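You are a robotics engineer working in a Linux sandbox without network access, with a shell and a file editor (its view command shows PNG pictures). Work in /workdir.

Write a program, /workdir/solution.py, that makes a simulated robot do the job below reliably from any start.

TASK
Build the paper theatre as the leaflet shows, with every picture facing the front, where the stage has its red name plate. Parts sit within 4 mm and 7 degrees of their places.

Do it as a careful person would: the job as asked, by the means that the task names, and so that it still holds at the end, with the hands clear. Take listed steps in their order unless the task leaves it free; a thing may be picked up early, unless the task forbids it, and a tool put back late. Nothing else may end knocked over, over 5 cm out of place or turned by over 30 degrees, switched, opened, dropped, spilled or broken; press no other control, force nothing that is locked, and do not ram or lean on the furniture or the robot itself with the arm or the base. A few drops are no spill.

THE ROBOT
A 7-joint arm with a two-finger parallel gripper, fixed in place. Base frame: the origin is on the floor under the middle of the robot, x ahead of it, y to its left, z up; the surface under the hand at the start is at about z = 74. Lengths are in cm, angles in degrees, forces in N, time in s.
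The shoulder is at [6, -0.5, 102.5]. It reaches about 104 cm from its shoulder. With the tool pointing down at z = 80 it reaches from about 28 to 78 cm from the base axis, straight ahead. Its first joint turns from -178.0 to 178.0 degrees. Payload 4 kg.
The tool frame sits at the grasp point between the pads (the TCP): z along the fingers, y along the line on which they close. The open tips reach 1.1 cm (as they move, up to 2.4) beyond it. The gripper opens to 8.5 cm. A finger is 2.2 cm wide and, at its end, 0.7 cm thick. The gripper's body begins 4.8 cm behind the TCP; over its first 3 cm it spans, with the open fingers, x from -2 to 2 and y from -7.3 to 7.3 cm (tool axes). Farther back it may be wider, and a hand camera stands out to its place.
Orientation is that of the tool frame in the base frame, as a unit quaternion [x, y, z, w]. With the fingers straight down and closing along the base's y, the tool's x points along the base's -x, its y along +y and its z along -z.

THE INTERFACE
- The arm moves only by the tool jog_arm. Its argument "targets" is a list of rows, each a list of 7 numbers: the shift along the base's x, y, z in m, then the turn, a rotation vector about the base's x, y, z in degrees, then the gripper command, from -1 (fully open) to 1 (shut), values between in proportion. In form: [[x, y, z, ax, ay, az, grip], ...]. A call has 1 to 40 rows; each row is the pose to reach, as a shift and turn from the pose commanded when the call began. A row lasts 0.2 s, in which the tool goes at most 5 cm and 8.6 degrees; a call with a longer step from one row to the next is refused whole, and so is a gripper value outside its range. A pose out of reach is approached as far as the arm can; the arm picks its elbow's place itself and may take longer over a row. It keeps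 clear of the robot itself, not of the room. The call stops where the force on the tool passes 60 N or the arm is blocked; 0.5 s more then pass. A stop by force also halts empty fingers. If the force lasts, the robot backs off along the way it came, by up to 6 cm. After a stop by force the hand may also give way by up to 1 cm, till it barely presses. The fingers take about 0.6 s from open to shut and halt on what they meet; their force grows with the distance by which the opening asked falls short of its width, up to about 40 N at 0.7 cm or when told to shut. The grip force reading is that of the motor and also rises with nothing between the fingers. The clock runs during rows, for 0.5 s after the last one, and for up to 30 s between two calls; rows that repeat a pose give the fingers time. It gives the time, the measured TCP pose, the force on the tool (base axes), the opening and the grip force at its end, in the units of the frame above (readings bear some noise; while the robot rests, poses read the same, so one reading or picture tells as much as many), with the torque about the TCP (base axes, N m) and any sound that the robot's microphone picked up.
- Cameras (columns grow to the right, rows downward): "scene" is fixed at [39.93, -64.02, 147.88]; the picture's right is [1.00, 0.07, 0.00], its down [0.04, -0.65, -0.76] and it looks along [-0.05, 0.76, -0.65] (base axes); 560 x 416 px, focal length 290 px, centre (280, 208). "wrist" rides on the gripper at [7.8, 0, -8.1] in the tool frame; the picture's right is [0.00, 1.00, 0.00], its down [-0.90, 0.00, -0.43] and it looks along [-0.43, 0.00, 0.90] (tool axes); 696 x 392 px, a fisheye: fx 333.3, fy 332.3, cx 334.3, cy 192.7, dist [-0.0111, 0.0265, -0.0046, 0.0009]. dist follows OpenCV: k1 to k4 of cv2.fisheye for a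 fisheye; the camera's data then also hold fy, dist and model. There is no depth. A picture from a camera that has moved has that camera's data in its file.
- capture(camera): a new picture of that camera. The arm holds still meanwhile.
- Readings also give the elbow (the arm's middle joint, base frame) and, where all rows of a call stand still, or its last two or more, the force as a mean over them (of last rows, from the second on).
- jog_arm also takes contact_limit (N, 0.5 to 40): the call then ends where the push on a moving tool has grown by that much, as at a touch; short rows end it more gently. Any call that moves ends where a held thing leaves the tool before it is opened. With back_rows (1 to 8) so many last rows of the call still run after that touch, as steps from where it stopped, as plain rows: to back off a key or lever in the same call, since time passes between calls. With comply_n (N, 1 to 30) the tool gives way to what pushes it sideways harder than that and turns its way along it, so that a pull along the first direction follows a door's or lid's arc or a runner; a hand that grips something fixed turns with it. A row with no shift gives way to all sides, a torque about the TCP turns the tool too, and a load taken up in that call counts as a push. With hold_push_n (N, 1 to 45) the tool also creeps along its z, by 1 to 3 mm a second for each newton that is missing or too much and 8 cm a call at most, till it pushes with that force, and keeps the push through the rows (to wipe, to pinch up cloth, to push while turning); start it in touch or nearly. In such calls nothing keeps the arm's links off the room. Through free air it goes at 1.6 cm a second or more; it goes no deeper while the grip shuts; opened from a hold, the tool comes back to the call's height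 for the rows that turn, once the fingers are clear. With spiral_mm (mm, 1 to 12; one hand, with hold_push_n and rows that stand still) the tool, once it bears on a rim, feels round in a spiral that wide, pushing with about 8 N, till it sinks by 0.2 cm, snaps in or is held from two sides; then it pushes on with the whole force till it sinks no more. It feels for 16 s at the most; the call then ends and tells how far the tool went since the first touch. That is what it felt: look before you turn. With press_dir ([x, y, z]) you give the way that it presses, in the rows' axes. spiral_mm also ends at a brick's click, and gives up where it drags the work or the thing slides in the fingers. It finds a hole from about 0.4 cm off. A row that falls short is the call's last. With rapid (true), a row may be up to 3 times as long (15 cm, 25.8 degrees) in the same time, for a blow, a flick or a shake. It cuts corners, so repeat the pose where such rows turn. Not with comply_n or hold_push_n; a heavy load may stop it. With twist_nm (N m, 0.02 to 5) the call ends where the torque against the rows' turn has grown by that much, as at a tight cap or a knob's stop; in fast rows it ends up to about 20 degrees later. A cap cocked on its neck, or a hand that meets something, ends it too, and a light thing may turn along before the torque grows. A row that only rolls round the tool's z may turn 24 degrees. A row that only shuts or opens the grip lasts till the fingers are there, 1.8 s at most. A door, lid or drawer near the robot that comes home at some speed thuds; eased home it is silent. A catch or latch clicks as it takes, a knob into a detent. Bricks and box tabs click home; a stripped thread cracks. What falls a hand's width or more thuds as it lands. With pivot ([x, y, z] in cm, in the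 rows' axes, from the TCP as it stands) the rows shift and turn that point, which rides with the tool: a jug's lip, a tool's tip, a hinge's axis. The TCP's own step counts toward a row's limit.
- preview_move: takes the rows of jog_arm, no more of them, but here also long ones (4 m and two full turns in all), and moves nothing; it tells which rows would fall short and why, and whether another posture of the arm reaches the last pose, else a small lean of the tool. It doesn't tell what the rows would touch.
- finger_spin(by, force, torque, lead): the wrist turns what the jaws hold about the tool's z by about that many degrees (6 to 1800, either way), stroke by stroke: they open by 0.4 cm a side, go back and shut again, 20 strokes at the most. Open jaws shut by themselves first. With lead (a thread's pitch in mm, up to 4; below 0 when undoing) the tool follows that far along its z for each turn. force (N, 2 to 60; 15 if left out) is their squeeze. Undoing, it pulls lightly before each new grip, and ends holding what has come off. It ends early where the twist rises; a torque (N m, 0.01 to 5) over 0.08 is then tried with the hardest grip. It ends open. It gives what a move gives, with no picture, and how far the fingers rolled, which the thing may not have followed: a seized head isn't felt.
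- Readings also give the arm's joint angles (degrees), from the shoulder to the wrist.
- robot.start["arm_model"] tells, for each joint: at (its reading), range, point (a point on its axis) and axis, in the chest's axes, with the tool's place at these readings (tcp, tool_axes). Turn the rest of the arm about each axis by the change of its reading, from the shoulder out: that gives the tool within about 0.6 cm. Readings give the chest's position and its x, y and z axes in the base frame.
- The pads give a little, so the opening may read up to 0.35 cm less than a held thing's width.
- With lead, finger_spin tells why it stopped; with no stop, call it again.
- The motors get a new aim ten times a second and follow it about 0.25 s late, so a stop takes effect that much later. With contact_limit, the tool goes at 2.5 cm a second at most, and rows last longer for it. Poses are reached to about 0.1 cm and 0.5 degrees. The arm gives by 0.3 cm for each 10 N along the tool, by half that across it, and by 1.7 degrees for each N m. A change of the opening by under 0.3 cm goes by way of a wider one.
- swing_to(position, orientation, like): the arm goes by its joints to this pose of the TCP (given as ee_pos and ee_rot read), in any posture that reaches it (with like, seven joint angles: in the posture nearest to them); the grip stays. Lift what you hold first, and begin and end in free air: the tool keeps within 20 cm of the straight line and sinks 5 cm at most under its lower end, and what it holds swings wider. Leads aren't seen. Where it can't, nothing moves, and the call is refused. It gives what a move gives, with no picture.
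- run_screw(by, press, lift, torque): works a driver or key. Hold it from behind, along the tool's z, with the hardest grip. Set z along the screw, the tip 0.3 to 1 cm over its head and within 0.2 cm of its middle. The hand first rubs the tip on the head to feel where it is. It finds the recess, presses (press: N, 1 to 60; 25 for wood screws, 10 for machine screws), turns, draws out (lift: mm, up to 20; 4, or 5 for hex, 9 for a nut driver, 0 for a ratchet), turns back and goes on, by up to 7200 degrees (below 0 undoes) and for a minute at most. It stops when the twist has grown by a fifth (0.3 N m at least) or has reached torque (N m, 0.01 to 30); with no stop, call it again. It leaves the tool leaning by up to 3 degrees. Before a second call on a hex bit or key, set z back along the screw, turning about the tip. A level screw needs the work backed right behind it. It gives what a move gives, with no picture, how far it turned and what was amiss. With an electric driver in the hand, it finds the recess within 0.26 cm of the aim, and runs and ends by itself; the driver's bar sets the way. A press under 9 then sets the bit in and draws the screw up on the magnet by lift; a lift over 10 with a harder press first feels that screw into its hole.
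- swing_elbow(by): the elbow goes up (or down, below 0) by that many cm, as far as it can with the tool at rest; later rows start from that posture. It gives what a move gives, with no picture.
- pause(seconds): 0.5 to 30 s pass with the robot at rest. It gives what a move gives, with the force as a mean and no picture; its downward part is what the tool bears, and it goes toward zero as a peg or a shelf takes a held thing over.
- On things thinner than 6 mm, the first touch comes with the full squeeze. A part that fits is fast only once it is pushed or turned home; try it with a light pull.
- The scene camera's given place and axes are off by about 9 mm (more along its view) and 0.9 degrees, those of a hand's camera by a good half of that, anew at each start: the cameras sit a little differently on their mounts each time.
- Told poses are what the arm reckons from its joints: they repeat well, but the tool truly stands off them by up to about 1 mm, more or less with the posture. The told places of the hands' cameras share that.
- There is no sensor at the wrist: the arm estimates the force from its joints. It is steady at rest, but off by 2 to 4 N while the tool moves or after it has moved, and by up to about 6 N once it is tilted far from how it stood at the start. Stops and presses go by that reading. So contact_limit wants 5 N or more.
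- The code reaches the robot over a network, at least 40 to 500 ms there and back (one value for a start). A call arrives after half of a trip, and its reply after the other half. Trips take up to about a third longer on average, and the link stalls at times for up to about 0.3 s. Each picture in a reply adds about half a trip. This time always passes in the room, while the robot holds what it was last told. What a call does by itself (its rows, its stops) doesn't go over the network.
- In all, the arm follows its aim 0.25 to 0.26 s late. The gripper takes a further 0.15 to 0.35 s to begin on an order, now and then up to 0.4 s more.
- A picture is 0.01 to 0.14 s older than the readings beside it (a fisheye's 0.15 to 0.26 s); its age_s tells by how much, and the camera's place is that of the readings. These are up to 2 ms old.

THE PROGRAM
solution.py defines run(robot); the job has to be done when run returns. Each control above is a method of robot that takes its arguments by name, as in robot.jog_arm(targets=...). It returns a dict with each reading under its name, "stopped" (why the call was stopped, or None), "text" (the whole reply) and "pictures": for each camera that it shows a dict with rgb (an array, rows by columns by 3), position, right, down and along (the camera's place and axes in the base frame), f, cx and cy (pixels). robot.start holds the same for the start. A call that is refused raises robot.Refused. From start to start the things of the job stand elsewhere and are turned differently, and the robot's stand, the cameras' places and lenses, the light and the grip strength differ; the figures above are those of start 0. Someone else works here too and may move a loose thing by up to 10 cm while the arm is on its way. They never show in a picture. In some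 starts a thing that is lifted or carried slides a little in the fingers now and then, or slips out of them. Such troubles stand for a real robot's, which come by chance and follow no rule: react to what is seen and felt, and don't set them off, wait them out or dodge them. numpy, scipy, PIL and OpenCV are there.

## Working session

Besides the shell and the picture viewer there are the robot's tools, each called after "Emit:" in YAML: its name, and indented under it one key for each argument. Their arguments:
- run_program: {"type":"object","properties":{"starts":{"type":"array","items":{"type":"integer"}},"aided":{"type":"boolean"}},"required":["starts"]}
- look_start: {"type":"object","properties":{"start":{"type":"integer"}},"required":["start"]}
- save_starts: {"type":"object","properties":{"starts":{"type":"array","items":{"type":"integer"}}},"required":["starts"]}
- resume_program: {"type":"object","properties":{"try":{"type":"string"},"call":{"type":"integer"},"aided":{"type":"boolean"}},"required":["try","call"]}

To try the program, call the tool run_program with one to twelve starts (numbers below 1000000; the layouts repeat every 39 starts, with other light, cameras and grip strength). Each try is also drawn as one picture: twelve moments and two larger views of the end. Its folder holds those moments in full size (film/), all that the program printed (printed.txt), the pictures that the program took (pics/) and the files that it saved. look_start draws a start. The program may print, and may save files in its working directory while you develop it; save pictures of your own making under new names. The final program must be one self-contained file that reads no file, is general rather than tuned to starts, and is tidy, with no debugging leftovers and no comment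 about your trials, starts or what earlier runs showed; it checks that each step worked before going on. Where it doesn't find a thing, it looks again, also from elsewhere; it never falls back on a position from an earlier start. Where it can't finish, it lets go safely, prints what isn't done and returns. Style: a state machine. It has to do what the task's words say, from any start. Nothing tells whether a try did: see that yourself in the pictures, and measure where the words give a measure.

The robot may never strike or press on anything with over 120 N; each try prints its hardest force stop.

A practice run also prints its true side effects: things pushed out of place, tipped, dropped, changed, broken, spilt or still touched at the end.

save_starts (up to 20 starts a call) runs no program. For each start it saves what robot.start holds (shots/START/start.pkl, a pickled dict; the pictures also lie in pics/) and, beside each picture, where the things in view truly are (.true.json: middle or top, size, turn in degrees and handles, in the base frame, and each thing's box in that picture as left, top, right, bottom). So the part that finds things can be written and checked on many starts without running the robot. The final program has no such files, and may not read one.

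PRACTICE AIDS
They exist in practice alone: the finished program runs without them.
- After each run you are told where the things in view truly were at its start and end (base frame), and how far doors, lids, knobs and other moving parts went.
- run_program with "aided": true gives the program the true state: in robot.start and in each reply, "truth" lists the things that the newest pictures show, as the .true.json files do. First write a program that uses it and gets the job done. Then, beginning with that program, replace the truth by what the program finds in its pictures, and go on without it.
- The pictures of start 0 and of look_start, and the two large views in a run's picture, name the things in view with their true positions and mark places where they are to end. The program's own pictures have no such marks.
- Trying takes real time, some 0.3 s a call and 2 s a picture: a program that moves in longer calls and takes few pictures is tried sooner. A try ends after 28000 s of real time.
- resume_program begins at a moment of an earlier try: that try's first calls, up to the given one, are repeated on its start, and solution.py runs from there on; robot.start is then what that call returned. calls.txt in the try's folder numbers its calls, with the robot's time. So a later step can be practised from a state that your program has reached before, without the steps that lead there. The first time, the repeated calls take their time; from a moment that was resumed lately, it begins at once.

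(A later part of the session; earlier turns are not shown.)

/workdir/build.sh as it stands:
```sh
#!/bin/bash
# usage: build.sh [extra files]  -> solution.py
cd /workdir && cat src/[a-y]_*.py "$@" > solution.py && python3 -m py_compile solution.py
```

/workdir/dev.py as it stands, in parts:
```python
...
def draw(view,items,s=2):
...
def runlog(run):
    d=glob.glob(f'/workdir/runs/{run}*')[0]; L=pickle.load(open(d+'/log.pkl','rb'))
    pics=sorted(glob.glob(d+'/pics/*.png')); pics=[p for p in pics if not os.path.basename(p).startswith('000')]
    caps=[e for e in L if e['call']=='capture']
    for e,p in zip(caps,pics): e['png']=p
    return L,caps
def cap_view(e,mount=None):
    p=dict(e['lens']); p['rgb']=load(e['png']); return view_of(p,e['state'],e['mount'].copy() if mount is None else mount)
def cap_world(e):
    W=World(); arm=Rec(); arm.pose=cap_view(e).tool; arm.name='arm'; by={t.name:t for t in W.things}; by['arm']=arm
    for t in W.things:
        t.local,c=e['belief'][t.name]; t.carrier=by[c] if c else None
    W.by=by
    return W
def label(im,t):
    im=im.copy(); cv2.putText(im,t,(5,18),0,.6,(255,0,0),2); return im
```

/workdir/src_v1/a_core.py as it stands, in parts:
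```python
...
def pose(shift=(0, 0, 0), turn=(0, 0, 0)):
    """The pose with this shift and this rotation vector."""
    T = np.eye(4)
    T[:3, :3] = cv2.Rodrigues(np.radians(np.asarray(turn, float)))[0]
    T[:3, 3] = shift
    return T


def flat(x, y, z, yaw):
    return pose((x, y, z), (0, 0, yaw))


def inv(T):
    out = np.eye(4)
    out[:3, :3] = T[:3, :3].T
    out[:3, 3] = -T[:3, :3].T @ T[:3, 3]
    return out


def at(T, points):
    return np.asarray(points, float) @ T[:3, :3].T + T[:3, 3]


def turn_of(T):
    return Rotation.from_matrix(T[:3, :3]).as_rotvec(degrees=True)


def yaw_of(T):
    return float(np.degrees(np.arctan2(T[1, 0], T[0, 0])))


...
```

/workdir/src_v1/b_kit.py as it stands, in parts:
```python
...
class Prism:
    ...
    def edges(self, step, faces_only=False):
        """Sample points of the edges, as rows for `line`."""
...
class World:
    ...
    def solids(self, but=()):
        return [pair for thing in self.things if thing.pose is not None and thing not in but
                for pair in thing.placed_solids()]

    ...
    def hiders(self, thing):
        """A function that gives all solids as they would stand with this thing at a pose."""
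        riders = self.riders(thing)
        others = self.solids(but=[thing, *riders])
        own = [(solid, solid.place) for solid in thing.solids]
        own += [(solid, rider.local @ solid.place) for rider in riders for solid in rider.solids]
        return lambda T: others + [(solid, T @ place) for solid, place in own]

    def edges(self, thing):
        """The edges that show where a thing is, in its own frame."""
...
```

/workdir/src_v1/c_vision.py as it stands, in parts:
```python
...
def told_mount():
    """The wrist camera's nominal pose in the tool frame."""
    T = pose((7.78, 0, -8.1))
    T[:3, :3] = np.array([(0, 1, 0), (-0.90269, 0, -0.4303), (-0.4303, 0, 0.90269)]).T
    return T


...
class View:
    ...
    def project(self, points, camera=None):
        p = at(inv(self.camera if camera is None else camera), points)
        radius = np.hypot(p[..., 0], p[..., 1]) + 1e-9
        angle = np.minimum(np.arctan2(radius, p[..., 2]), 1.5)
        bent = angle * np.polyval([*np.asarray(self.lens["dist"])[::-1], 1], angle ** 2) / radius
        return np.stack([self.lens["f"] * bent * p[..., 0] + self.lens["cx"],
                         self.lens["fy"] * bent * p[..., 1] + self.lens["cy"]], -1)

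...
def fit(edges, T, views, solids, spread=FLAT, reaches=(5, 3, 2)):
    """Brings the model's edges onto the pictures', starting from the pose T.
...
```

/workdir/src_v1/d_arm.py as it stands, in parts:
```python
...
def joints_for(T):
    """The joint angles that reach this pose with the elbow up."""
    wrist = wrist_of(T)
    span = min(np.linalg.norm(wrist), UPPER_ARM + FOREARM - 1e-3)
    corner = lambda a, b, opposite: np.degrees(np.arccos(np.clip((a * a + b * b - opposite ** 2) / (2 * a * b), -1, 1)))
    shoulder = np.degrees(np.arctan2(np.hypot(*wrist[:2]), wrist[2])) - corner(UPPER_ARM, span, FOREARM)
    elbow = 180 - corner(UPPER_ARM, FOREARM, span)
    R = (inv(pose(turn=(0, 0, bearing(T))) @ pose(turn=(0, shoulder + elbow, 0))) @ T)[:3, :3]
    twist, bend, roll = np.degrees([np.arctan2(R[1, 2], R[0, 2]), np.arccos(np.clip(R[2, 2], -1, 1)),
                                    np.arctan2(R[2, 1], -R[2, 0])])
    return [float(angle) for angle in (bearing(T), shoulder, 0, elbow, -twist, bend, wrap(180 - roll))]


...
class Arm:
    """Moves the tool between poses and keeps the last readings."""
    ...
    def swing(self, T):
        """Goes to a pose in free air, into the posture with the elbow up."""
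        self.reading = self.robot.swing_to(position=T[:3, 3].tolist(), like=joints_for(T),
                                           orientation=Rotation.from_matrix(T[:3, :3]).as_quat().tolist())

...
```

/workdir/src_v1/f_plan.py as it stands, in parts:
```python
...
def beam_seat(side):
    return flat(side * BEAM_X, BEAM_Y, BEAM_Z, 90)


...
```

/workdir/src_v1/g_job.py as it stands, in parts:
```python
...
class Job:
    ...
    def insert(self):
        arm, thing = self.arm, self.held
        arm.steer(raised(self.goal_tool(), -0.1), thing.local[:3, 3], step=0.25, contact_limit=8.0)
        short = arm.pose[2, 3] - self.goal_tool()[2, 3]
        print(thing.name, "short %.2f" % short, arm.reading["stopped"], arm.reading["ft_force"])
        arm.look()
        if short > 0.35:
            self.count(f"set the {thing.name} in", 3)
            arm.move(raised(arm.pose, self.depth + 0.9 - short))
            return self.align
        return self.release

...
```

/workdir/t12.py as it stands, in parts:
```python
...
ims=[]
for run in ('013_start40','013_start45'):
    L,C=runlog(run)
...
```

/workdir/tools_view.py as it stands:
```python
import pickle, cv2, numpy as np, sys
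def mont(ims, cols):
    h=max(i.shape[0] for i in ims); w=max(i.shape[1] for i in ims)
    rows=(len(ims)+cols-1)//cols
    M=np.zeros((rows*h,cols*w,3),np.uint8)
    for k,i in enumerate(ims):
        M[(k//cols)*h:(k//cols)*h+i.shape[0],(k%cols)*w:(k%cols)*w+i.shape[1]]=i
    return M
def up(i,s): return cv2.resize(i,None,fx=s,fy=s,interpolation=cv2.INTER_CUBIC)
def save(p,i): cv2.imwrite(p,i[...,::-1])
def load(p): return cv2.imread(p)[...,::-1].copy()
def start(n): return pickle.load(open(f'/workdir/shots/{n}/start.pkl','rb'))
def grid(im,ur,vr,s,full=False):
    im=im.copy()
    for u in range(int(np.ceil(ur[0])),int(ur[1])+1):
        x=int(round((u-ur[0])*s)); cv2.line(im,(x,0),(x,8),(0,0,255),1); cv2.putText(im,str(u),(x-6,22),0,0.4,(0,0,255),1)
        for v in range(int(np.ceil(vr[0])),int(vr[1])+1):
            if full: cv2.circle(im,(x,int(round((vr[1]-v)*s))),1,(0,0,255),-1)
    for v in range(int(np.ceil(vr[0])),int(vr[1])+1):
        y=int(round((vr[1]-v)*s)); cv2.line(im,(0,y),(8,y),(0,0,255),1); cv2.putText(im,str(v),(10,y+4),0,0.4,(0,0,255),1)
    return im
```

View /workdir/v/a.png

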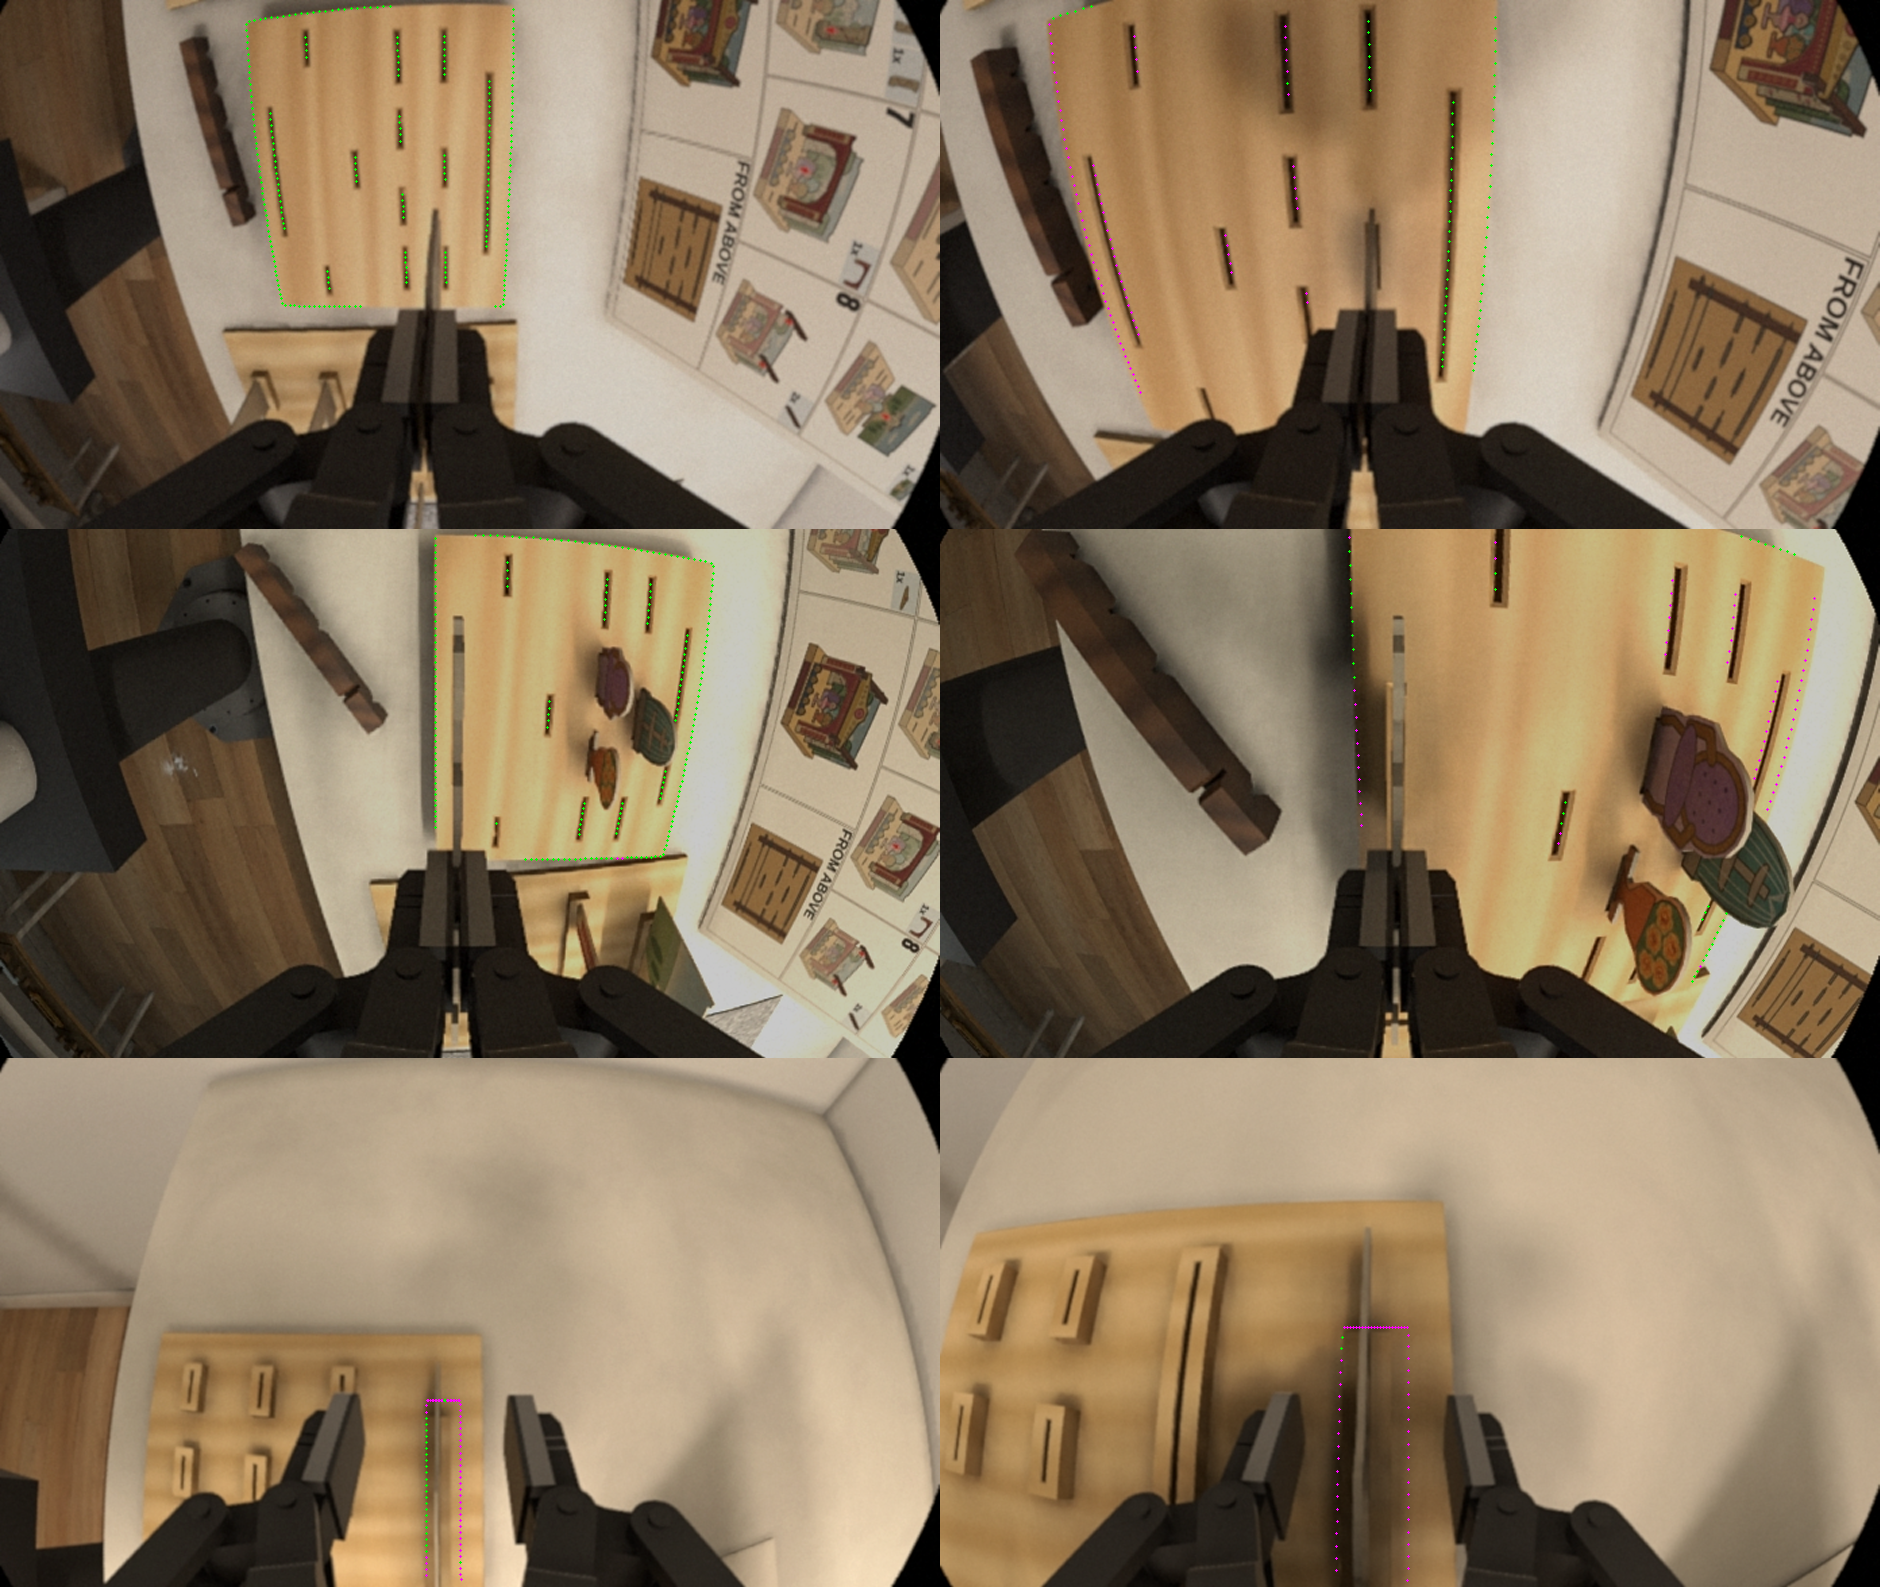

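```bash
cd /workdir; cat > t13.py <<'EOF'
from dev import *
for run in ('013_start40','013_start45'):
    L,C=runlog(run)
    for e in L[-8:]:
        s=e['state']
        if e['call']=='capture':
            v=cap_view(e); W=cap_world(e)
            f=fit(W.edges(W.stage),W.stage.pose,[v],W.hiders(W.stage),(1,1,1,.5,.5,3),(7,5,3,2))
            print('   cap',e['n'],e['tag'],'told-read',np.array(e['lens']['position'])-(v.tool@told_mount())[:3,3],'age',e['lens']['age_s'],'fit',round(f.match,2),f.pose[:3,3],turn_of(f.pose))
        else: print(e['n'],e['tag'],e['call'],len(e['kw'].get('targets',[])),np.round(e['kw']['targets'][-1],3),s['ee_pos'],s['clock'],s['ft_force'],s['joint angles'])
    print(inv(told_mount())@C[-1]['mount'])
EOF
python3 t13.py; python3 -c "
from dev import *
L,C=runlog('013_start46'); print([e['state']['text'] for e in L if e['n']==239][0])"
```

```text
36 grip jog_arm 1 [ 0.  0.  0. -0.  0.  0.  1.] [52.39, 41.1, 81.61] 70.5 [1.7, -0.2, 1.2] [54.5, 56.0, 29.1, 64.5, -26.1, 65.5, 64.2]
   cap 37 grip told-read [-0.073 -0.23   0.03 ] age 0.218 fit 0.0 [63.473 14.555 74.   ] [ -0.     -0.    -91.835]
38 lift jog_arm 4 [ 0.    0.    0.02  0.    0.   -0.    1.  ] [52.39, 41.04, 83.59] 72.7 [0.1, 0.8, 0.7] [54.3, 54.5, 29.1, 63.6, -25.4, 67.6, 63.8]
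   cap 39 lift told-read [-0.086 -0.202  0.043] age 0.233 fit 0.0 [63.473 14.555 74.   ] [ -0.     -0.    -91.835]
40 carry jog_arm 12 [ 0.153 -0.266  0.137 -0.242  0.085 -1.835  1.   ] [67.59, 14.56, 97.19] 75.8 [-0.3, 0.8, 0.5] [23.9, 50.8, 31.5, 44.5, -23.6, 89.3, 86.0]
   cap 41 carry told-read [-0.017 -0.285  0.057] age 0.206 fit 0.84 [63.569 14.725 73.975] [ -0.073  -0.276 -91.685]
42 align jog_arm 4 [ 0.002  0.001 -0.129  0.16  -0.164 -0.258  1.   ] [67.89, 14.6, 84.4] 77.2 [0.3, 0.1, -0.1] [25.8, 56.6, 30.7, 57.6, -26.2, 71.8, 88.9]
   cap 43 align told-read [-0.113 -0.204  0.008] age 0.226 fit 0.82 [63.628 14.617 74.182] [  0.072  -0.056 -91.794]
[[ 1.    -0.005  0.001  0.598]
 [ 0.005  1.    -0.     0.454]
 [-0.001  0.     1.     0.842]
 [ 0.     0.     0.     1.   ]]
115 grip jog_arm 1 [0. 0. 0. 0. 0. 0. 1.] [59.72, 29.09, 79.13] 164.8 [-0.7, 0.6, 0.4] [34.6, 54.8, 13.2, 68.0, -12.6, 58.2, 69.4]
   cap 116 grip told-read [-0.128 -0.076  0.026] age 0.246 fit 0.0 [58.072 -0.923 74.   ] [ -0.     -0.    -95.103]
117 lift jog_arm 4 [ 0.    0.    0.02 -0.    0.    0.    1.  ] [59.72, 29.09, 81.14] 166.6 [0.5, 0.2, -0.2] [34.6, 53.3, 13.2, 67.2, -12.1, 60.4, 69.0]
   cap 118 lift told-read [-0.102 -0.071  0.022] age 0.25 fit 0.0 [58.072 -0.923 74.   ] [ -0.     -0.    -95.103]
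119 carry jog_arm 12 [-0.088 -0.294  0.137 -0.063  0.409 -4.778  1.   ] [50.88, -0.36, 94.85] 169.9 [1.8, 0.2, 0.2] [12.8, 24.7, 19.1, 94.8, -8.6, 62.1, 93.8]
   cap 120 carry told-read [-0.129 -0.06   0.021] age 0.256 fit 0.94 [58.072 -0.958 74.022] [  0.099  -0.012 -95.247]
121 align jog_arm 4 [ 0.    -0.    -0.13   0.316 -0.177 -0.313  1.   ] [50.98, -0.37, 81.78] 171.5 [0.3, 0.6, 1.3] [10.2, 36.0, 16.1, 104.6, -14.5, 41.1, 98.5]
   cap 122 align told-read [-0.138 -0.104  0.037] age 0.251 fit 0.91 [58.204 -1.016 74.187] [  0.699  -0.433 -95.236]
[[ 1.     0.004 -0.001 -0.098]
 [-0.004  1.    -0.     0.165]
 [ 0.001  0.     1.     0.832]
 [ 0.     0.     0.     1.   ]]
clock: 327.4
ee_pos: [61.84, 11.73, 102.68]
ee_rot: [0.697, 0.717, -0.007, 0.001]
ft_force: [2.5, 1.2, -1.3]
moment: [-0.04, 0.22, 0.05]
width: 0.0
grip_force: 17.1
joint angles: [3.5, 39.6, -19.3, 54.9, 12.6, 87.8, 72.5]
elbow: [32.58, 1.09, 134.99]
joints allow a turn about the tool's z of: [270.0, -120.0]
chest position: [-0.0, 0.01, 102.48]
chest axes: [[1.0, 0.0001, 0.0], [-0.0001, 1.0, 0.0], [0.0, 0.0, 1.0]]
heard: thud
stopped in row 12: the held thing left the tool; the commanded pose is now the measured one
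```

```bash
cd /workdir; export OMP_NUM_THREADS=1 OPENBLAS_NUM_THREADS=1; cat > t14.py <<'EOF'
from dev import *
for run in sys.argv[1:]:
    L,C=runlog(run); print(run,'mount',(inv(told_mount())@C[-1]['mount'])[:3,3],'latency',np.median([b['state']['clock']-a['state']['clock'] for a,b in zip(L,L[1:]) if a['call']==b['call']=='jog_arm' and len(b['kw']['targets'])==1 and b['tag']!='release']))
    last=None
    for e in C:
        if e['tag'] not in ('carry','align','insert'): continue
        v=cap_view(e); W=cap_world(e)
        f=fit(W.edges(W.stage),W.stage.pose,[v],W.hiders(W.stage),(1,1,1,.5,.5,3),(7,5,3,2))
        th=W.by[e['thing']]
        if e['thing']!=last: print('\n %-12s'%e['thing'],end=''); last=e['thing']
        seat=th.seat if th in W.cards else min((beam_seat(-1),beam_seat(1)),key=lambda s:np.linalg.norm((f.pose@s-th.pose)[:3,3]))
        d=inv(f.pose@seat)@th.pose
        print('|%s m%.2f z%+.2f t%+.1f,%+.1f'%(e['tag'][0],f.match,f.pose[2,3]-74,*turn_of(f.pose@flat(0,0,0,-yaw_of(f.pose)))[:2]),end='')
        if e['tag']!='carry': print(' (%+.2f %+.2f)'%tuple(d[:2,3]),end='')
    print()
EOF
python3 t14.py 013_start42 013_start53 013_start48 | cut -c1-260
```

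```text
013_start42 mount [ 0.214  0.142 -0.637] latency 1.0

 fountain    |c m0.91 z+0.04 t-0.0,+0.3|a m0.91 z-0.02 t-0.1,+0.0 (-0.08 -0.04)|a m0.92 z-0.01 t-0.1,-0.1 (+0.05 -0.01)|i m0.91 z+0.01 t-0.2,-0.1 (-0.02 -0.05)
 armchair    |c m0.91 z-0.02 t-0.1,+0.1|a m0.89 z+0.00 t-0.1,+0.0 (-0.05 -0.07)|a m0.89 z-0.00 t-0.1,-0.0 (-0.03 -0.02)|i m0.89 z-0.02 t-0.1,-0.0 (-0.01 -0.02)
 flower urn  |c m0.91 z+0.02 t-0.2,+0.2|a m0.89 z+0.00 t-0.1,+0.1 (-0.04 -0.08)|a m0.89 z-0.02 t-0.1,+0.0 (+0.05 +0.06)|i m0.88 z-0.01 t-0.1,-0.0 (+0.03 -0.04)
 footlights  |c m0.85 z-0.08 t-0.0,-0.1|a m0.91 z-0.03 t-0.1,-0.0 (+0.03 +0.02)|a m0.91 z-0.05 t-0.1,+0.0 (+0.04 -0.04)|i m0.91 z-0.02 t-0.1,+0.0 (-0.03 -0.03)|a m0.91 z-0.02 t-0.1,+0.0 (-0.05 -0.10)|a m0.91 z-0.06 t-0.0,+0.0 (+0.03 +0.05)|i m0.89 z-0.06 t-0.1
013_start53 mount [ 0.495 -0.372 -0.166] latency 0.8999999999999773

 fountain    |c m0.83 z-0.00 t-0.4,-0.0|a m0.85 z+0.03 t+0.0,+0.2 (+0.13 +0.08)|a m0.84 z-0.01 t+0.0,+0.1 (-0.07 -0.18)|i m0.85 z-0.01 t+0.1,+0.1 (+0.01 +0.09)|a m0.85 z-0.00 t+0.0,+0.1 (-0.02 +0.02)|a m0.85 z-0.04 t+0.3,-0.1 (-0.12 -0.08)|i m0.85 z-0.00 t+0.1
 armchair    |c m0.85 z+0.02 t-0.3,+0.2|a m0.86 z+0.08 t+0.1,+0.1 (+0.05 -0.01)|a m0.86 z-0.00 t+0.1,+0.0 (-0.04 -0.05)|i m0.87 z-0.07 t+0.1,+0.1 (-0.08 +0.03)|a m0.86 z-0.02 t+0.1,+0.1 (-0.01 -0.04)|a m0.86 z-0.02 t+0.0,+0.1 (+0.02 +0.02)|i m0.87 z-0.00 t+0.1
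 flower urn  |c m0.81 z-0.00 t-0.2,+0.2|a m0.85 z+0.04 t+0.1,+0.0 (-0.07 -0.04)|a m0.86 z+0.01 t+0.1,+0.0 (-0.00 -0.08)|i m0.86 z-0.02 t+0.0,+0.0 (-0.02 +0.04)
 footlights  |c m0.87 z-0.02 t-0.2,+0.1|a m0.91 z+0.03 t+0.1,-0.2 (+0.05 +0.03)|a m0.92 z+0.01 t+0.1,-0.2 (+0.01 -0.08)|i m0.92 z-0.02 t+0.1,-0.2 (-0.11 +0.06)|a m0.91 z-0.01 t+0.1,-0.2 (-0.01 -0.02)|a m0.92 z-0.03 t+0.1,-0.2 (-0.03 -0.01)|i m0.91 z-0.02 t+0.2
 dancer      |c m0.82 z-0.00 t-0.2,+0.1|a m0.86 z-0.01 t+0.0,-0.2 (-0.02 +0.16)|a m0.87 z+0.01 t+0.0,-0.2 (+0.04 -0.11)|i m0.86 z+0.00 t+0.0,-0.2 (+0.01 +0.04)
 backdrop    |c m0.83 z-0.01 t-0.2,-0.1|a m0.87 z+0.16 t-0.1,-0.1 (+0.18 -0.00)|a m0.89 z+0.00 t-0.1,+0.1 (+0.02 -0.13)|i m0.88 z-0.05 t-0.1,-0.0 (+0.01 +0.02)
 left tree   |c m0.74 z+0.03 t-0.2,-0.2|a m0.80 z+0.01 t-0.4,-0.1 (-0.14 -0.05)|a m0.82 z+0.06 t-0.4,+0.0 (-0.00 -0.02)|i m0.81 z+0.04 t-0.5,+0.0 (-0.05 +0.00)
 right tree  |c m0.73 z-0.86 t+0.2,-0.0|a m0.82 z+0.11 t+0.0,-0.0 (-0.17 +0.05)|a m0.83 z+0.01 t+0.0,-0.0 (+0.04 -0.08)|i m0.82 z-0.06 t+0.0,+0.0 (+0.00 +0.04)
 left column |c m0.89 z-0.04 t-0.1,+0.1|a m0.81 z+0.14 t-0.3,-0.1 (-0.10 -0.02)|a m0.77 z+0.02 t-0.4,-0.0 (-0.06 +0.02)|i m0.81 z+0.06 t-0.5,-0.0 (+0.01 -0.03)
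 right column|c m0.82 z+0.08 t-0.0,+0.0|a m0.82 z+0.01 t-0.1,+0.1 (-0.13 -0.04)|a m0.81 z+0.06 t+0.0,-0.0 (+0.00 -0.04)|i m0.83 z-0.00 t-0.0,+0.0 (+0.01 +0.02)
 arch        |c m0.77 z-0.08 t+0.1,-0.0|a m0.80 z+0.01 t-0.0,-0.1 (-0.09 +0.07)|a m0.80 z-0.11 t-0.1,-0.1 (-0.00 +0.03)|i m0.82 z-0.05 t-0.1,-0.0 (+0.01 +0.01)
 first beam  |c m0.79 z-0.12 t-0.0,-0.2|a m0.79 z-0.13 t-0.0,-0.2 (+0.02 -0.02)|a m0.77 z+0.01 t+0.0,-0.1 (+0.08 +0.00)|i m0.76 z-0.03 t-0.0,-0.2 (+0.10 +0.00)
013_start48 mount [ 0.089 -0.235 -0.653] latency 1.1000000000000014

 fountain    |c m0.89 z+0.04 t+0.3,-0.1|a m0.88 z+0.08 t-0.1,+0.2 (-0.02 -0.00)|a m0.88 z+0.01 t-0.1,+0.1 (-0.05 -0.07)|i m0.89 z+0.03 t-0.2,+0.1 (+0.01 +0.01)
 armchair    |c m0.90 z+0.03 t+0.3,+0.1|a m0.86 z+0.03 t-0.1,+0.1 (-0.12 +0.01)|a m0.86 z+0.01 t-0.1,+0.0 (-0.04 +0.03)|i m0.84 z-0.00 t-0.1,+0.0 (+0.10 -0.03)
 flower urn  |c m0.89 z-0.02 t+0.3,-0.1|a m0.87 z+0.01 t-0.1,+0.0 (+0.01 +0.01)|a m0.86 z+0.03 t-0.1,+0.0 (+0.01 -0.00)|i m0.85 z+0.01 t-0.2,+0.0 (-0.05 +0.01)
 footlights  |c m0.85 z-0.04 t+0.3,+0.1|a m0.87 z-0.02 t+0.2,+0.1 (-0.03 +0.00)|a m0.87 z-0.03 t+0.2,+0.1 (-0.07 +0.02)|i m0.86 z-0.05 t+0.2,+0.1 (+0.02 -0.01)
 dancer      |c m0.89 z-0.05 t+0.3,-0.0|a m0.84 z-0.03 t+0.1,+0.2 (-0.12 -0.06)|a m0.83 z+0.01 t+0.0,+0.1 (+0.04 +0.01)|i m0.84 z+0.00 t-0.0,+0.1 (+0.07 +0.03)
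 backdrop    |c m0.85 z+0.02 t-0.0,-0.2|a m0.81 z+0.04 t-0.0,+0.1 (-0.05 -0.05)|a m0.79 z+0.05 t-0.0,+0.1 (-0.03 +0.05)|i m0.80 z+0.01 t-0.0,+0.0 (-0.01 -0.03)
 left tree   |c m0.89 z-0.11 t+0.0,+0.0|a m0.89 z-0.07 t+0.1,-0.1 (-0.03 -0.04)|a m0.89 z-0.03 t+0.0,-0.0 (+0.01 +0.08)|i m0.83 z-0.00 t-0.1,+0.0 (-0.06 +0.02)
 right tree  |c m0.89 z+0.00 t+0.1,+0.1|a m0.90 z+0.15 t+0.0,+0.5 (+0.03 -0.10)|a m0.90 z+0.07 t+0.1,+0.6 (-0.10 +0.07)|i m0.90 z+0.13 t-0.0,+0.7 (+0.04 +0.01)
 left column |c m0.88 z-0.12 t+0.0,-0.0|a m0.88 z-0.03 t-0.0,+0.0 (-0.02 -0.01)|a m0.88 z-0.02 t-0.1,+0.0 (+0.02 -0.02)|i m0.89 z+0.03 t+0.0,-0.0 (-0.01 -0.01)
 right column|c m0.90 z+0.03 t+0.1,+0.1|a m0.88 z+0.21 t+0.0,+0.5 (-0.02 +0.04)|a m0.87 z+0.08 t+0.1,+0.7 (-0.03 -0.05)|i m0.88 z+0.15 t-0.0,+0.8 (-0.05 +0.01)
 arch        |c m0.85 z-0.07 t-0.0,-0.1|a m0.84 z+0.04 t-0.0,+0.1 (-0.10 -0.01)|a m0.85 z-0.00 t-0.1,+0.0 (-0.10 -0.02)|i m0.83 z-0.04 t-0.0,-0.0 (+0.04 +0.02)
 first beam  |c m0.85 z-0.01 t+0.0,-0.0|a m0.85 z+0.00 t-0.0,+0.0 (+0.41 +0.03)|a m0.86 z-0.03 t+0.0,+0.0 (+0.02 -0.01)|i m0.83 z-0.02 t-0.0,+0.0 (+0.33 -0.01)|a m0.83 z-0.00 t-0.0,+0.0 (-0.15 +0.02)|a m0.83 z-0.00 t-0.1,+0.0 (+0.28 +0.04)|i m0.88 z+0.03 t-0.1
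```

```bash
cd /workdir; cat > ex3.py <<'EOF'

def run(robot):
    A = Arm(robot); A.grip = 1.0
    np.set_printoptions(precision=2, suppress=True)
    def jog(shift, n=1, hold=0, **kw):
        p0 = A.pose
        rows = [[*(np.array(shift) * (i + 1) / n / 100), 0, 0, 0, 1.0] for i in range(n)]
        A.reading = robot.jog_arm(targets=[list(map(float, r)) for r in rows + rows[-1:] * hold], **kw)
        out = [A.pose[:3, 3] - p0[:3, 3] - shift]; tr = [turn_of(A.pose @ inv(p0))]
        for _ in range(2):
            A.reading = robot.pause(seconds=0.5); out.append(A.pose[:3, 3] - p0[:3, 3] - shift); tr.append(turn_of(A.pose @ inv(p0)))
        print(shift, n, hold, *out, 'rot', tr[0], tr[2])
    A.reading = robot.pause(seconds=1)
    jog((0, 0, -10), 3); jog((0, 0, 10), 3); jog((0, 0, -10), 3, 2); jog((0, 0, 10), 3, 2); jog((0, 0, -10), 6, 1)
    for s in ((0.1, 0, 0), (0.1, 0, 0), (-0.1, 0, 0), (-0.1, 0, 0), (0, 0.1, 0), (0, -0.1, 0), (0, -0.1, 0), (0, 0, -0.5), (0.1, 0, -0.5), (-0.1, 0.1, -0.2)): jog(s)
    jog((0, 0, 2), 4); jog((0, 0, -1.75), 7, contact_limit=8.0)
EOF
./build.sh ex3.py
```

```text
(no output)
```

Emit:
resume_program:
  try: "013_start45"
  call: 40

```text
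start 45: the program ran to its end; ended at 148 s after 52 calls; force stops 1, the hardest at 60 N; side effects: pt fountain is still touched; picture: runs/014_start45/film.png
truly, at the start (base frame, cm): theatre stage middle [58.0, -1.0, 75.3], turned -95.0 degrees; fountain figure middle [47.5, 26.0, 78.2], turned -90.0 degrees; armchair figure middle [47.5, 32.4, 78.0], turned -90.0 degrees; flower urn figure middle [53.5, 26.1, 78.0], turned -90.0 degrees; dancer figure middle [53.5, 32.4, 78.7], turned -90.0 degrees; footlight strip middle [59.5, 29.2, 76.7], turned -90.0 degrees; garden backdrop middle [66.1, -26.0, 81.2], turned -90.0 degrees; tree wing middle [52.6, -20.9, 81.0], turned -90.0 degrees; tree wing middle [52.6, -31.1, 81.0], turned -90.0 degrees; column wing middle [45.8, -20.3, 81.0], turned -90.0 degrees; column wing middle [45.8, -31.7, 81.0], turned -90.0 degrees; stage arch middle [59.2, -26.0, 81.2], turned -90.0 degrees; roof beam middle [65.8, 50.3, 75.1], turned 59.0 degrees; roof beam middle [42.5, 5.1, 75.1], turned 29.0 degrees; roof crest middle [66.0, 25.0, 77.2], turned -90.0 degrees; scenery board middle [56.0, -26.0, 74.9], turned -90.0 degrees
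truly, at the end (base frame, cm): theatre stage middle [58.0, -1.0, 75.3], turned -95.0 degrees; fountain figure middle [47.8, 26.2, 78.2], turned -90.0 degrees; armchair figure middle [47.8, 32.5, 78.0], turned -90.0 degrees; flower urn figure middle [53.8, 26.2, 78.0], turned -90.0 degrees; dancer figure middle [53.8, 32.5, 78.7], turned -90.0 degrees; footlight strip middle [59.8, 29.3, 76.7], turned -90.0 degrees; garden backdrop middle [66.1, -26.0, 81.2], turned -90.0 degrees; tree wing middle [52.6, -20.9, 81.0], turned -90.0 degrees; tree wing middle [52.6, -31.1, 81.0], turned -90.0 degrees; column wing middle [45.8, -20.3, 81.0], turned -90.0 degrees; column wing middle [45.8, -31.7, 81.0], turned -90.0 degrees; stage arch middle [59.2, -26.0, 81.2], turned -90.0 degrees; roof beam middle [65.8, 50.3, 75.1], turned 59.0 degrees; roof beam middle [42.5, 5.1, 75.1], turned 29.0 degrees; roof crest middle [66.3, 25.1, 77.2], turned -90.0 degrees; figure board middle [56.3, 25.1, 74.9], turned -90.0 degrees
(0, 0, -10) 3 0 [0.25 0.23 6.09] [0.28 0.28 6.19] [0.28 0.29 6.19] rot [ 0.24  0.73 -0.  ] [ 0.41  0.57 -0.  ]
(0, 0, 10) 3 0 [-0.02 -0.03  0.04] [ 0.   -0.03 -0.03] [ 0.   -0.02 -0.02] rot [-0.08 -0.08  0.  ] [-0.08  0.08  0.  ]
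(0, 0, -10) 3 2 [ 0.03 -0.06  0.02] [ 0.02 -0.06  0.02] [ 0.02 -0.06  0.01] rot [0. 0. 0.] [0. 0. 0.]
(0, 0, 10) 3 2 [-0.01  0.    0.02] [-0.01  0.01  0.02] [-0.01  0.01  0.01] rot [0. 0. 0.] [0. 0. 0.]
(0, 0, -10) 6 1 [ 0.05 -0.01  0.02] [0.05 0.   0.04] [0.05 0.   0.04] rot [0. 0. 0.] [0. 0. 0.]
(0.1, 0, 0) 1 0 [-0.1  0.   0. ] [-0.09  0.    0.  ] [-0.09  0.    0.  ] rot [0. 0. 0.] [0. 0. 0.]
(0.1, 0, 0) 1 0 [ 0.01  0.04 -0.04] [ 0.02  0.03 -0.04] [ 0.02  0.03 -0.04] rot [0. 0. 0.] [ 0.08 -0.08 -0.  ]
(-0.1, 0, 0) 1 0 [0.1 0.  0. ] [0.1 0.  0. ] [0.1 0.  0. ] rot [0. 0. 0.] [0. 0. 0.]
(-0.1, 0, 0) 1 0 [-0.   -0.04  0.04] [-0.02 -0.04  0.03] [-0.03 -0.04  0.02] rot [-0.   -0.16 -0.  ] [-0.08 -0.08  0.  ]
(0, 0.1, 0) 1 0 [-0.02  0.03  0.04] [-0.02  0.03  0.04] [-0.02  0.03  0.04] rot [0. 0. 0.] [0. 0. 0.]
(0, -0.1, 0) 1 0 [-0.03  0.05 -0.01] [-0.04  0.03 -0.01] [-0.04  0.03 -0.02] rot [ 0.16  0.   -0.  ] [0. 0. 0.]
(0, -0.1, 0) 1 0 [ 0.02 -0.02 -0.02] [ 0.04 -0.03 -0.02] [ 0.04 -0.03 -0.02] rot [ 0.08  0.08 -0.  ] [ 0.08  0.08 -0.  ]
(0, 0, -0.5) 1 0 [ 0.   -0.03  0.03] [ 0.   -0.03  0.03] [ 0.   -0.02  0.03] rot [0. 0. 0.] [0. 0. 0.]
(0.1, 0, -0.5) 1 0 [-0.08  0.    0.49] [-0.08  0.01  0.49] [-0.07  0.01  0.49] rot [ 0.08  0.08 -0.  ] [ 0.08  0.08 -0.  ]
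(-0.1, 0.1, -0.2) 1 0 [ 0.1  -0.07  0.2 ] [ 0.1  -0.01  0.17] [0.1  0.01 0.17] rot [-0.24 -0.08 -0.08] [-0.08 -0.08 -0.08]
(0, 0, 2) 4 0 [-0.03 -0.01 -0.69] [-0.04 -0.03 -0.74] [-0.04 -0.03 -0.73] rot [-0.08 -0.08  0.08] [0.   0.   0.08]
(0, 0, -1.75) 7 0 [-0.02  0.01  0.5 ] [-0.01  0.03  0.5 ] [0.   0.03 0.5 ] rot [0. 0. 0.] [0. 0. 0.]
```

```bash
cd /workdir
sed -n '1,14p;38,44p' runs/013_start45/calls.txt | tr '\n' ';'; cat > t15.py <<'EOF'
from dev import *
ims=[]
L,C=runlog('013_start42')
for e in [e for e in C if e['thing']=='footlights' and e['tag'] in ('grip','lift','align','insert')][1:9]:
    v=cap_view(e); W=cap_world(e); th=W.by[e['thing']]
    im=up(np.clip(v.rgb,0,255).astype(np.uint8),2.5)
    for y in (-.1,.1):
        for p in v.project(at(th.pose,[(x,y,z) for x,z in th.solids[0].outline])): cv2.circle(im,tuple(int(round(a)) for a in (p+.5)*2.5-.5),1,(0,255,0),-1)
    ims.append(label(im[:750,720:950],e['tag']))
    if e['truth']: print(e['tag'],[(t['centre'],t['yaw'],t['tilt']) for t in e['truth'] if 'footl' in t['name']],at(th.pose,(0,0,1.87)),yaw_of(th.pose))
print(th.local)
save('v/a.png',mont(ims,8))
EOF
python3 t15.py
```

```text
1 3.3 s jog_arm;2 18.9 s swing_to;3 18.9 s capture;4 21.4 s jog_arm;5 21.5 s capture;6 23.2 s jog_arm;7 23.3 s capture;8 25.0 s jog_arm;9 25.1 s capture;10 29.1 s swing_elbow;11 33.3 s jog_arm;12 34.9 s jog_arm;13 35.7 s jog_arm;14 35.8 s capture;38 86.0 s capture;39 88.3 s jog_arm;40 88.4 s capture;41 90.1 s swing_elbow;42 93.3 s jog_arm;43 93.4 s capture;44 94.9 s jog_arm;grip [([66.2, 34.6, 76.7], -91.0, 0)] [66.287 34.544 76.67 ] -91.27364606808025
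lift [([66.2, 34.6, 78.7], -91.0, 0)] [66.234 34.553 78.68 ] -91.18665497161773
align [([69.7, 5.1, 79.3], 89.0, 0)] [69.738  5.157 79.33 ] 88.88273905410465
align [([69.8, 5.2, 78.9], 89.0, 0)] [69.797  5.166 78.87 ] 88.88827188890093
insert [([69.8, 5.1, 78.4], 89.0, 0)] [69.795  5.096 78.37 ] 88.86016417482591
align [([69.8, 5.1, 79.4], 89.0, 0)] [69.861  5.077 79.39 ] 88.88630053842337
align [([69.7, 5.1, 78.8], 89.0, 0)] [69.729  5.177 78.77 ] 88.904730629397
insert [([69.8, 5.1, 78.4], 89.0, 1)] [69.807  5.157 78.34 ] 88.97309710502813
[[ 1.    -0.    -0.     0.035]
 [-0.    -1.     0.     0.   ]
 [-0.     0.    -1.     4.33 ]
 [ 0.     0.     0.     1.   ]]
```

View /workdir/v/a.png

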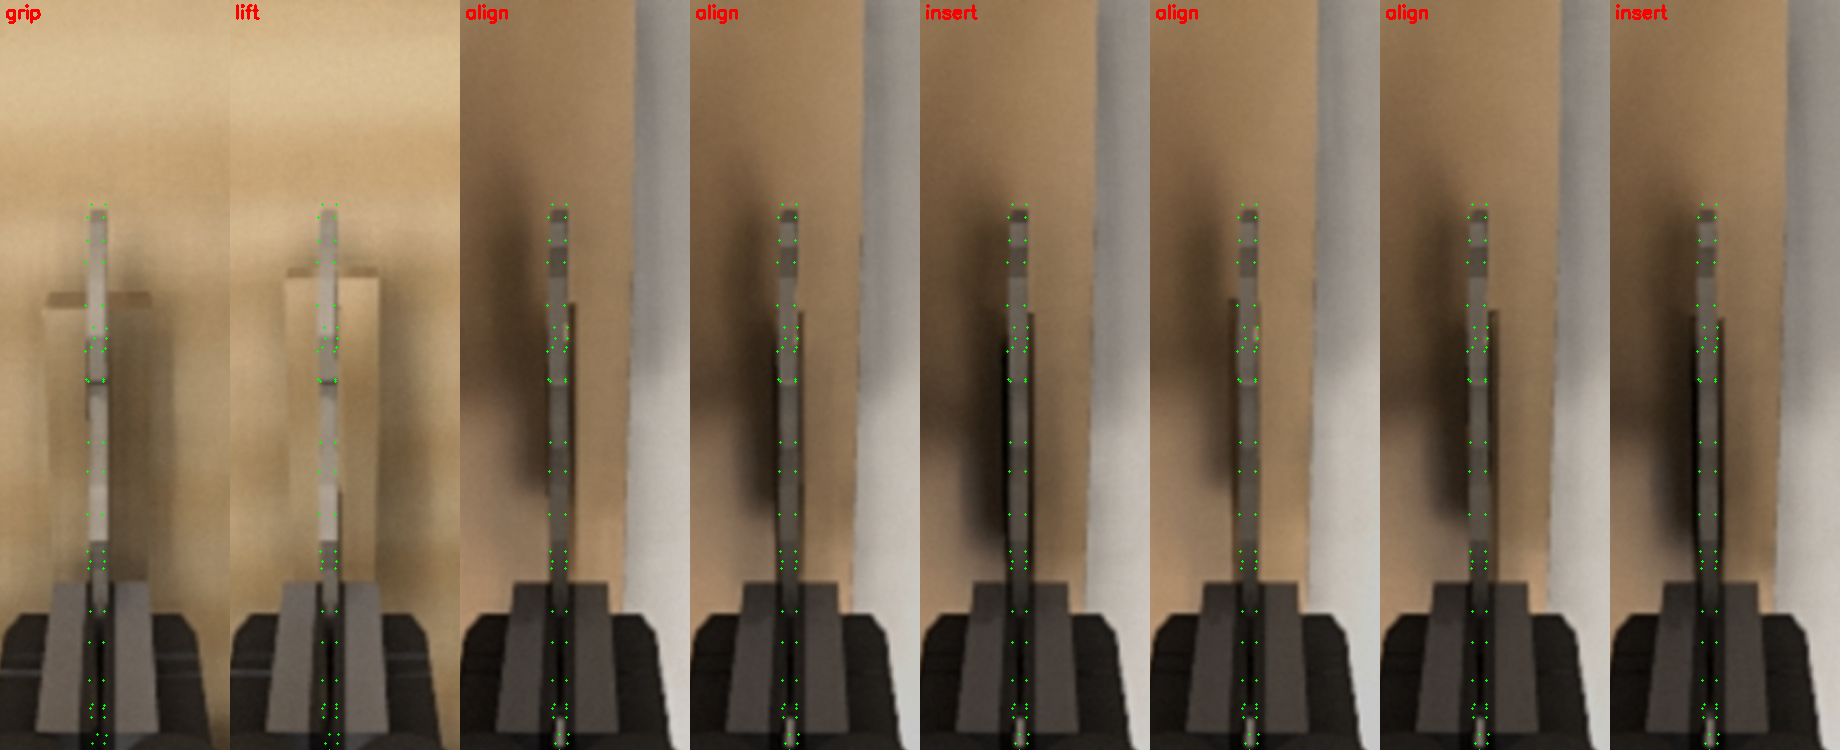

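```bash
cd /workdir; cat > t16.py <<'EOF'
from dev import *
ims=[]
L,C=runlog('013_start46')
for e in L[235:240]:
    if e['call']=='jog_arm': print(e['n'],e['tag'],np.round(e['kw']['targets'],3)[:,:3].tolist(),e['state']['ee_pos'],e['state']['clock'])
for e in C:
    if e['n']>236 and e['truth'] and e['n']<262: print(e['n'],e['tag'],[(t['centre'],t['yaw'],t['tilt'],t['foot_top_z']) for t in e['truth'] if 'column' in t['name'] and t['centre'][1]<20])
ims+=[label(up(load(e['png']),1.3),e['tag']+' '+e['thing']) for e in C if e['thing']=='arch' and e['tag'] in('approach','carry')][:2]
L,C=runlog('013_start48')
for e in [e for e in C if e['thing']=='first beam' and e['tag'] in ('approach','grip','insert')][1:5]:
    v=cap_view(e); W=cap_world(e); b=W.by[e['thing']]
    ims.append(label(draw(v,[(b.edges,b.pose,[]),(b.grooves,b.pose,[])],1.3),e['tag']))
    print(e['tag'],[(t['centre'],t['yaw'],t['tilt']) for t in e['truth'] if 'beam' in t['name']],b.pose[:3,3],yaw_of(b.pose))
print([(t['name'][:6],t['centre'],t['tilt']) for t in e['truth'] if t['centre'][2]>80])
save('v/a.png',mont(ims,2))
EOF
python3 t16.py
```

```text
237 lift [[0.0, 0.0, 0.005], [0.0, 0.0, 0.01], [0.0, 0.0, 0.015], [0.0, 0.0, 0.02]] [45.02, -11.29, 89.16] 323.5
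239 carry [[0.0, 0.0, 0.034], [0.0, 0.0, 0.068], [0.0, 0.0, 0.102], [0.0, 0.0, 0.136], [0.0, 0.0, 0.136], [0.024, 0.032, 0.136], [0.048, 0.065, 0.136], [0.073, 0.097, 0.136], [0.097, 0.13, 0.136], [0.121, 0.162, 0.136], [0.145, 0.195, 0.136], [0.17, 0.227, 0.136]] [61.84, 11.73, 102.68] 327.4
238 lift [([45.1, -11.4, 83.0], -92.0, 0, [76.8, 89.2])]
240 carry [([56.0, -0.8, 81.2], -91.0, 32, [75.9, 86.5])]
242 align [([56.0, -0.8, 81.2], -91.0, 32, [75.9, 86.5])]
244 align [([56.0, -0.8, 81.2], -91.0, 32, [75.9, 86.5])]
247 insert [([56.0, -0.8, 81.2], -91.0, 32, [75.9, 86.5])]
250 release [([56.0, -0.8, 81.2], -91.0, 32, [75.9, 86.5])]
252 approach [([56.0, -0.8, 81.2], -91.0, 32, [75.9, 86.5])]
255 grip [([56.0, -0.8, 81.2], -91.0, 32, [75.9, 86.5])]
257 grip [([55.8, -0.8, 81.3], -91.0, 30, [75.9, 86.7])]
259 lift [([55.8, -0.8, 81.3], -92.0, 30, [75.9, 86.7])]
261 carry [([56.0, -3.1, 76.0], 113.0, 90, [75.9, 76.1])]
approach [([51.4, 36.7, 75.9], -64.0, 0), ([56.5, 52.4, 75.9], 12.0, 0)] [56.421 52.369 75.9  ] 101.733462830953
grip [([51.4, 36.7, 75.9], -64.0, 0), ([56.5, 52.4, 75.9], 12.0, 0)] [56.58  52.537 75.9  ] 101.75252188398436
grip [([51.4, 36.7, 75.9], -64.0, 0), ([56.6, 52.4, 75.9], 12.0, 1)] [56.58  52.537 75.9  ] 101.75252188398436
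insert [([51.4, 36.7, 75.9], -64.0, 0), ([42.5, 16.8, 88.7], 5.0, 0)] [42.465 16.86  88.665] 95.08839971231315
[('garden', [50.2, 23.5, 81.6], 0), ('tree w', [43.7, 20.2, 81.4], 1), ('tree w', [57.1, 21.3, 81.4], 1), ('column', [43.4, 17.4, 81.4], 1), ('column', [58.0, 18.6, 81.4], 1), ('stage ', [51.1, 12.4, 81.6], 2), ('roof b', [42.5, 16.8, 88.7], 0)]
```

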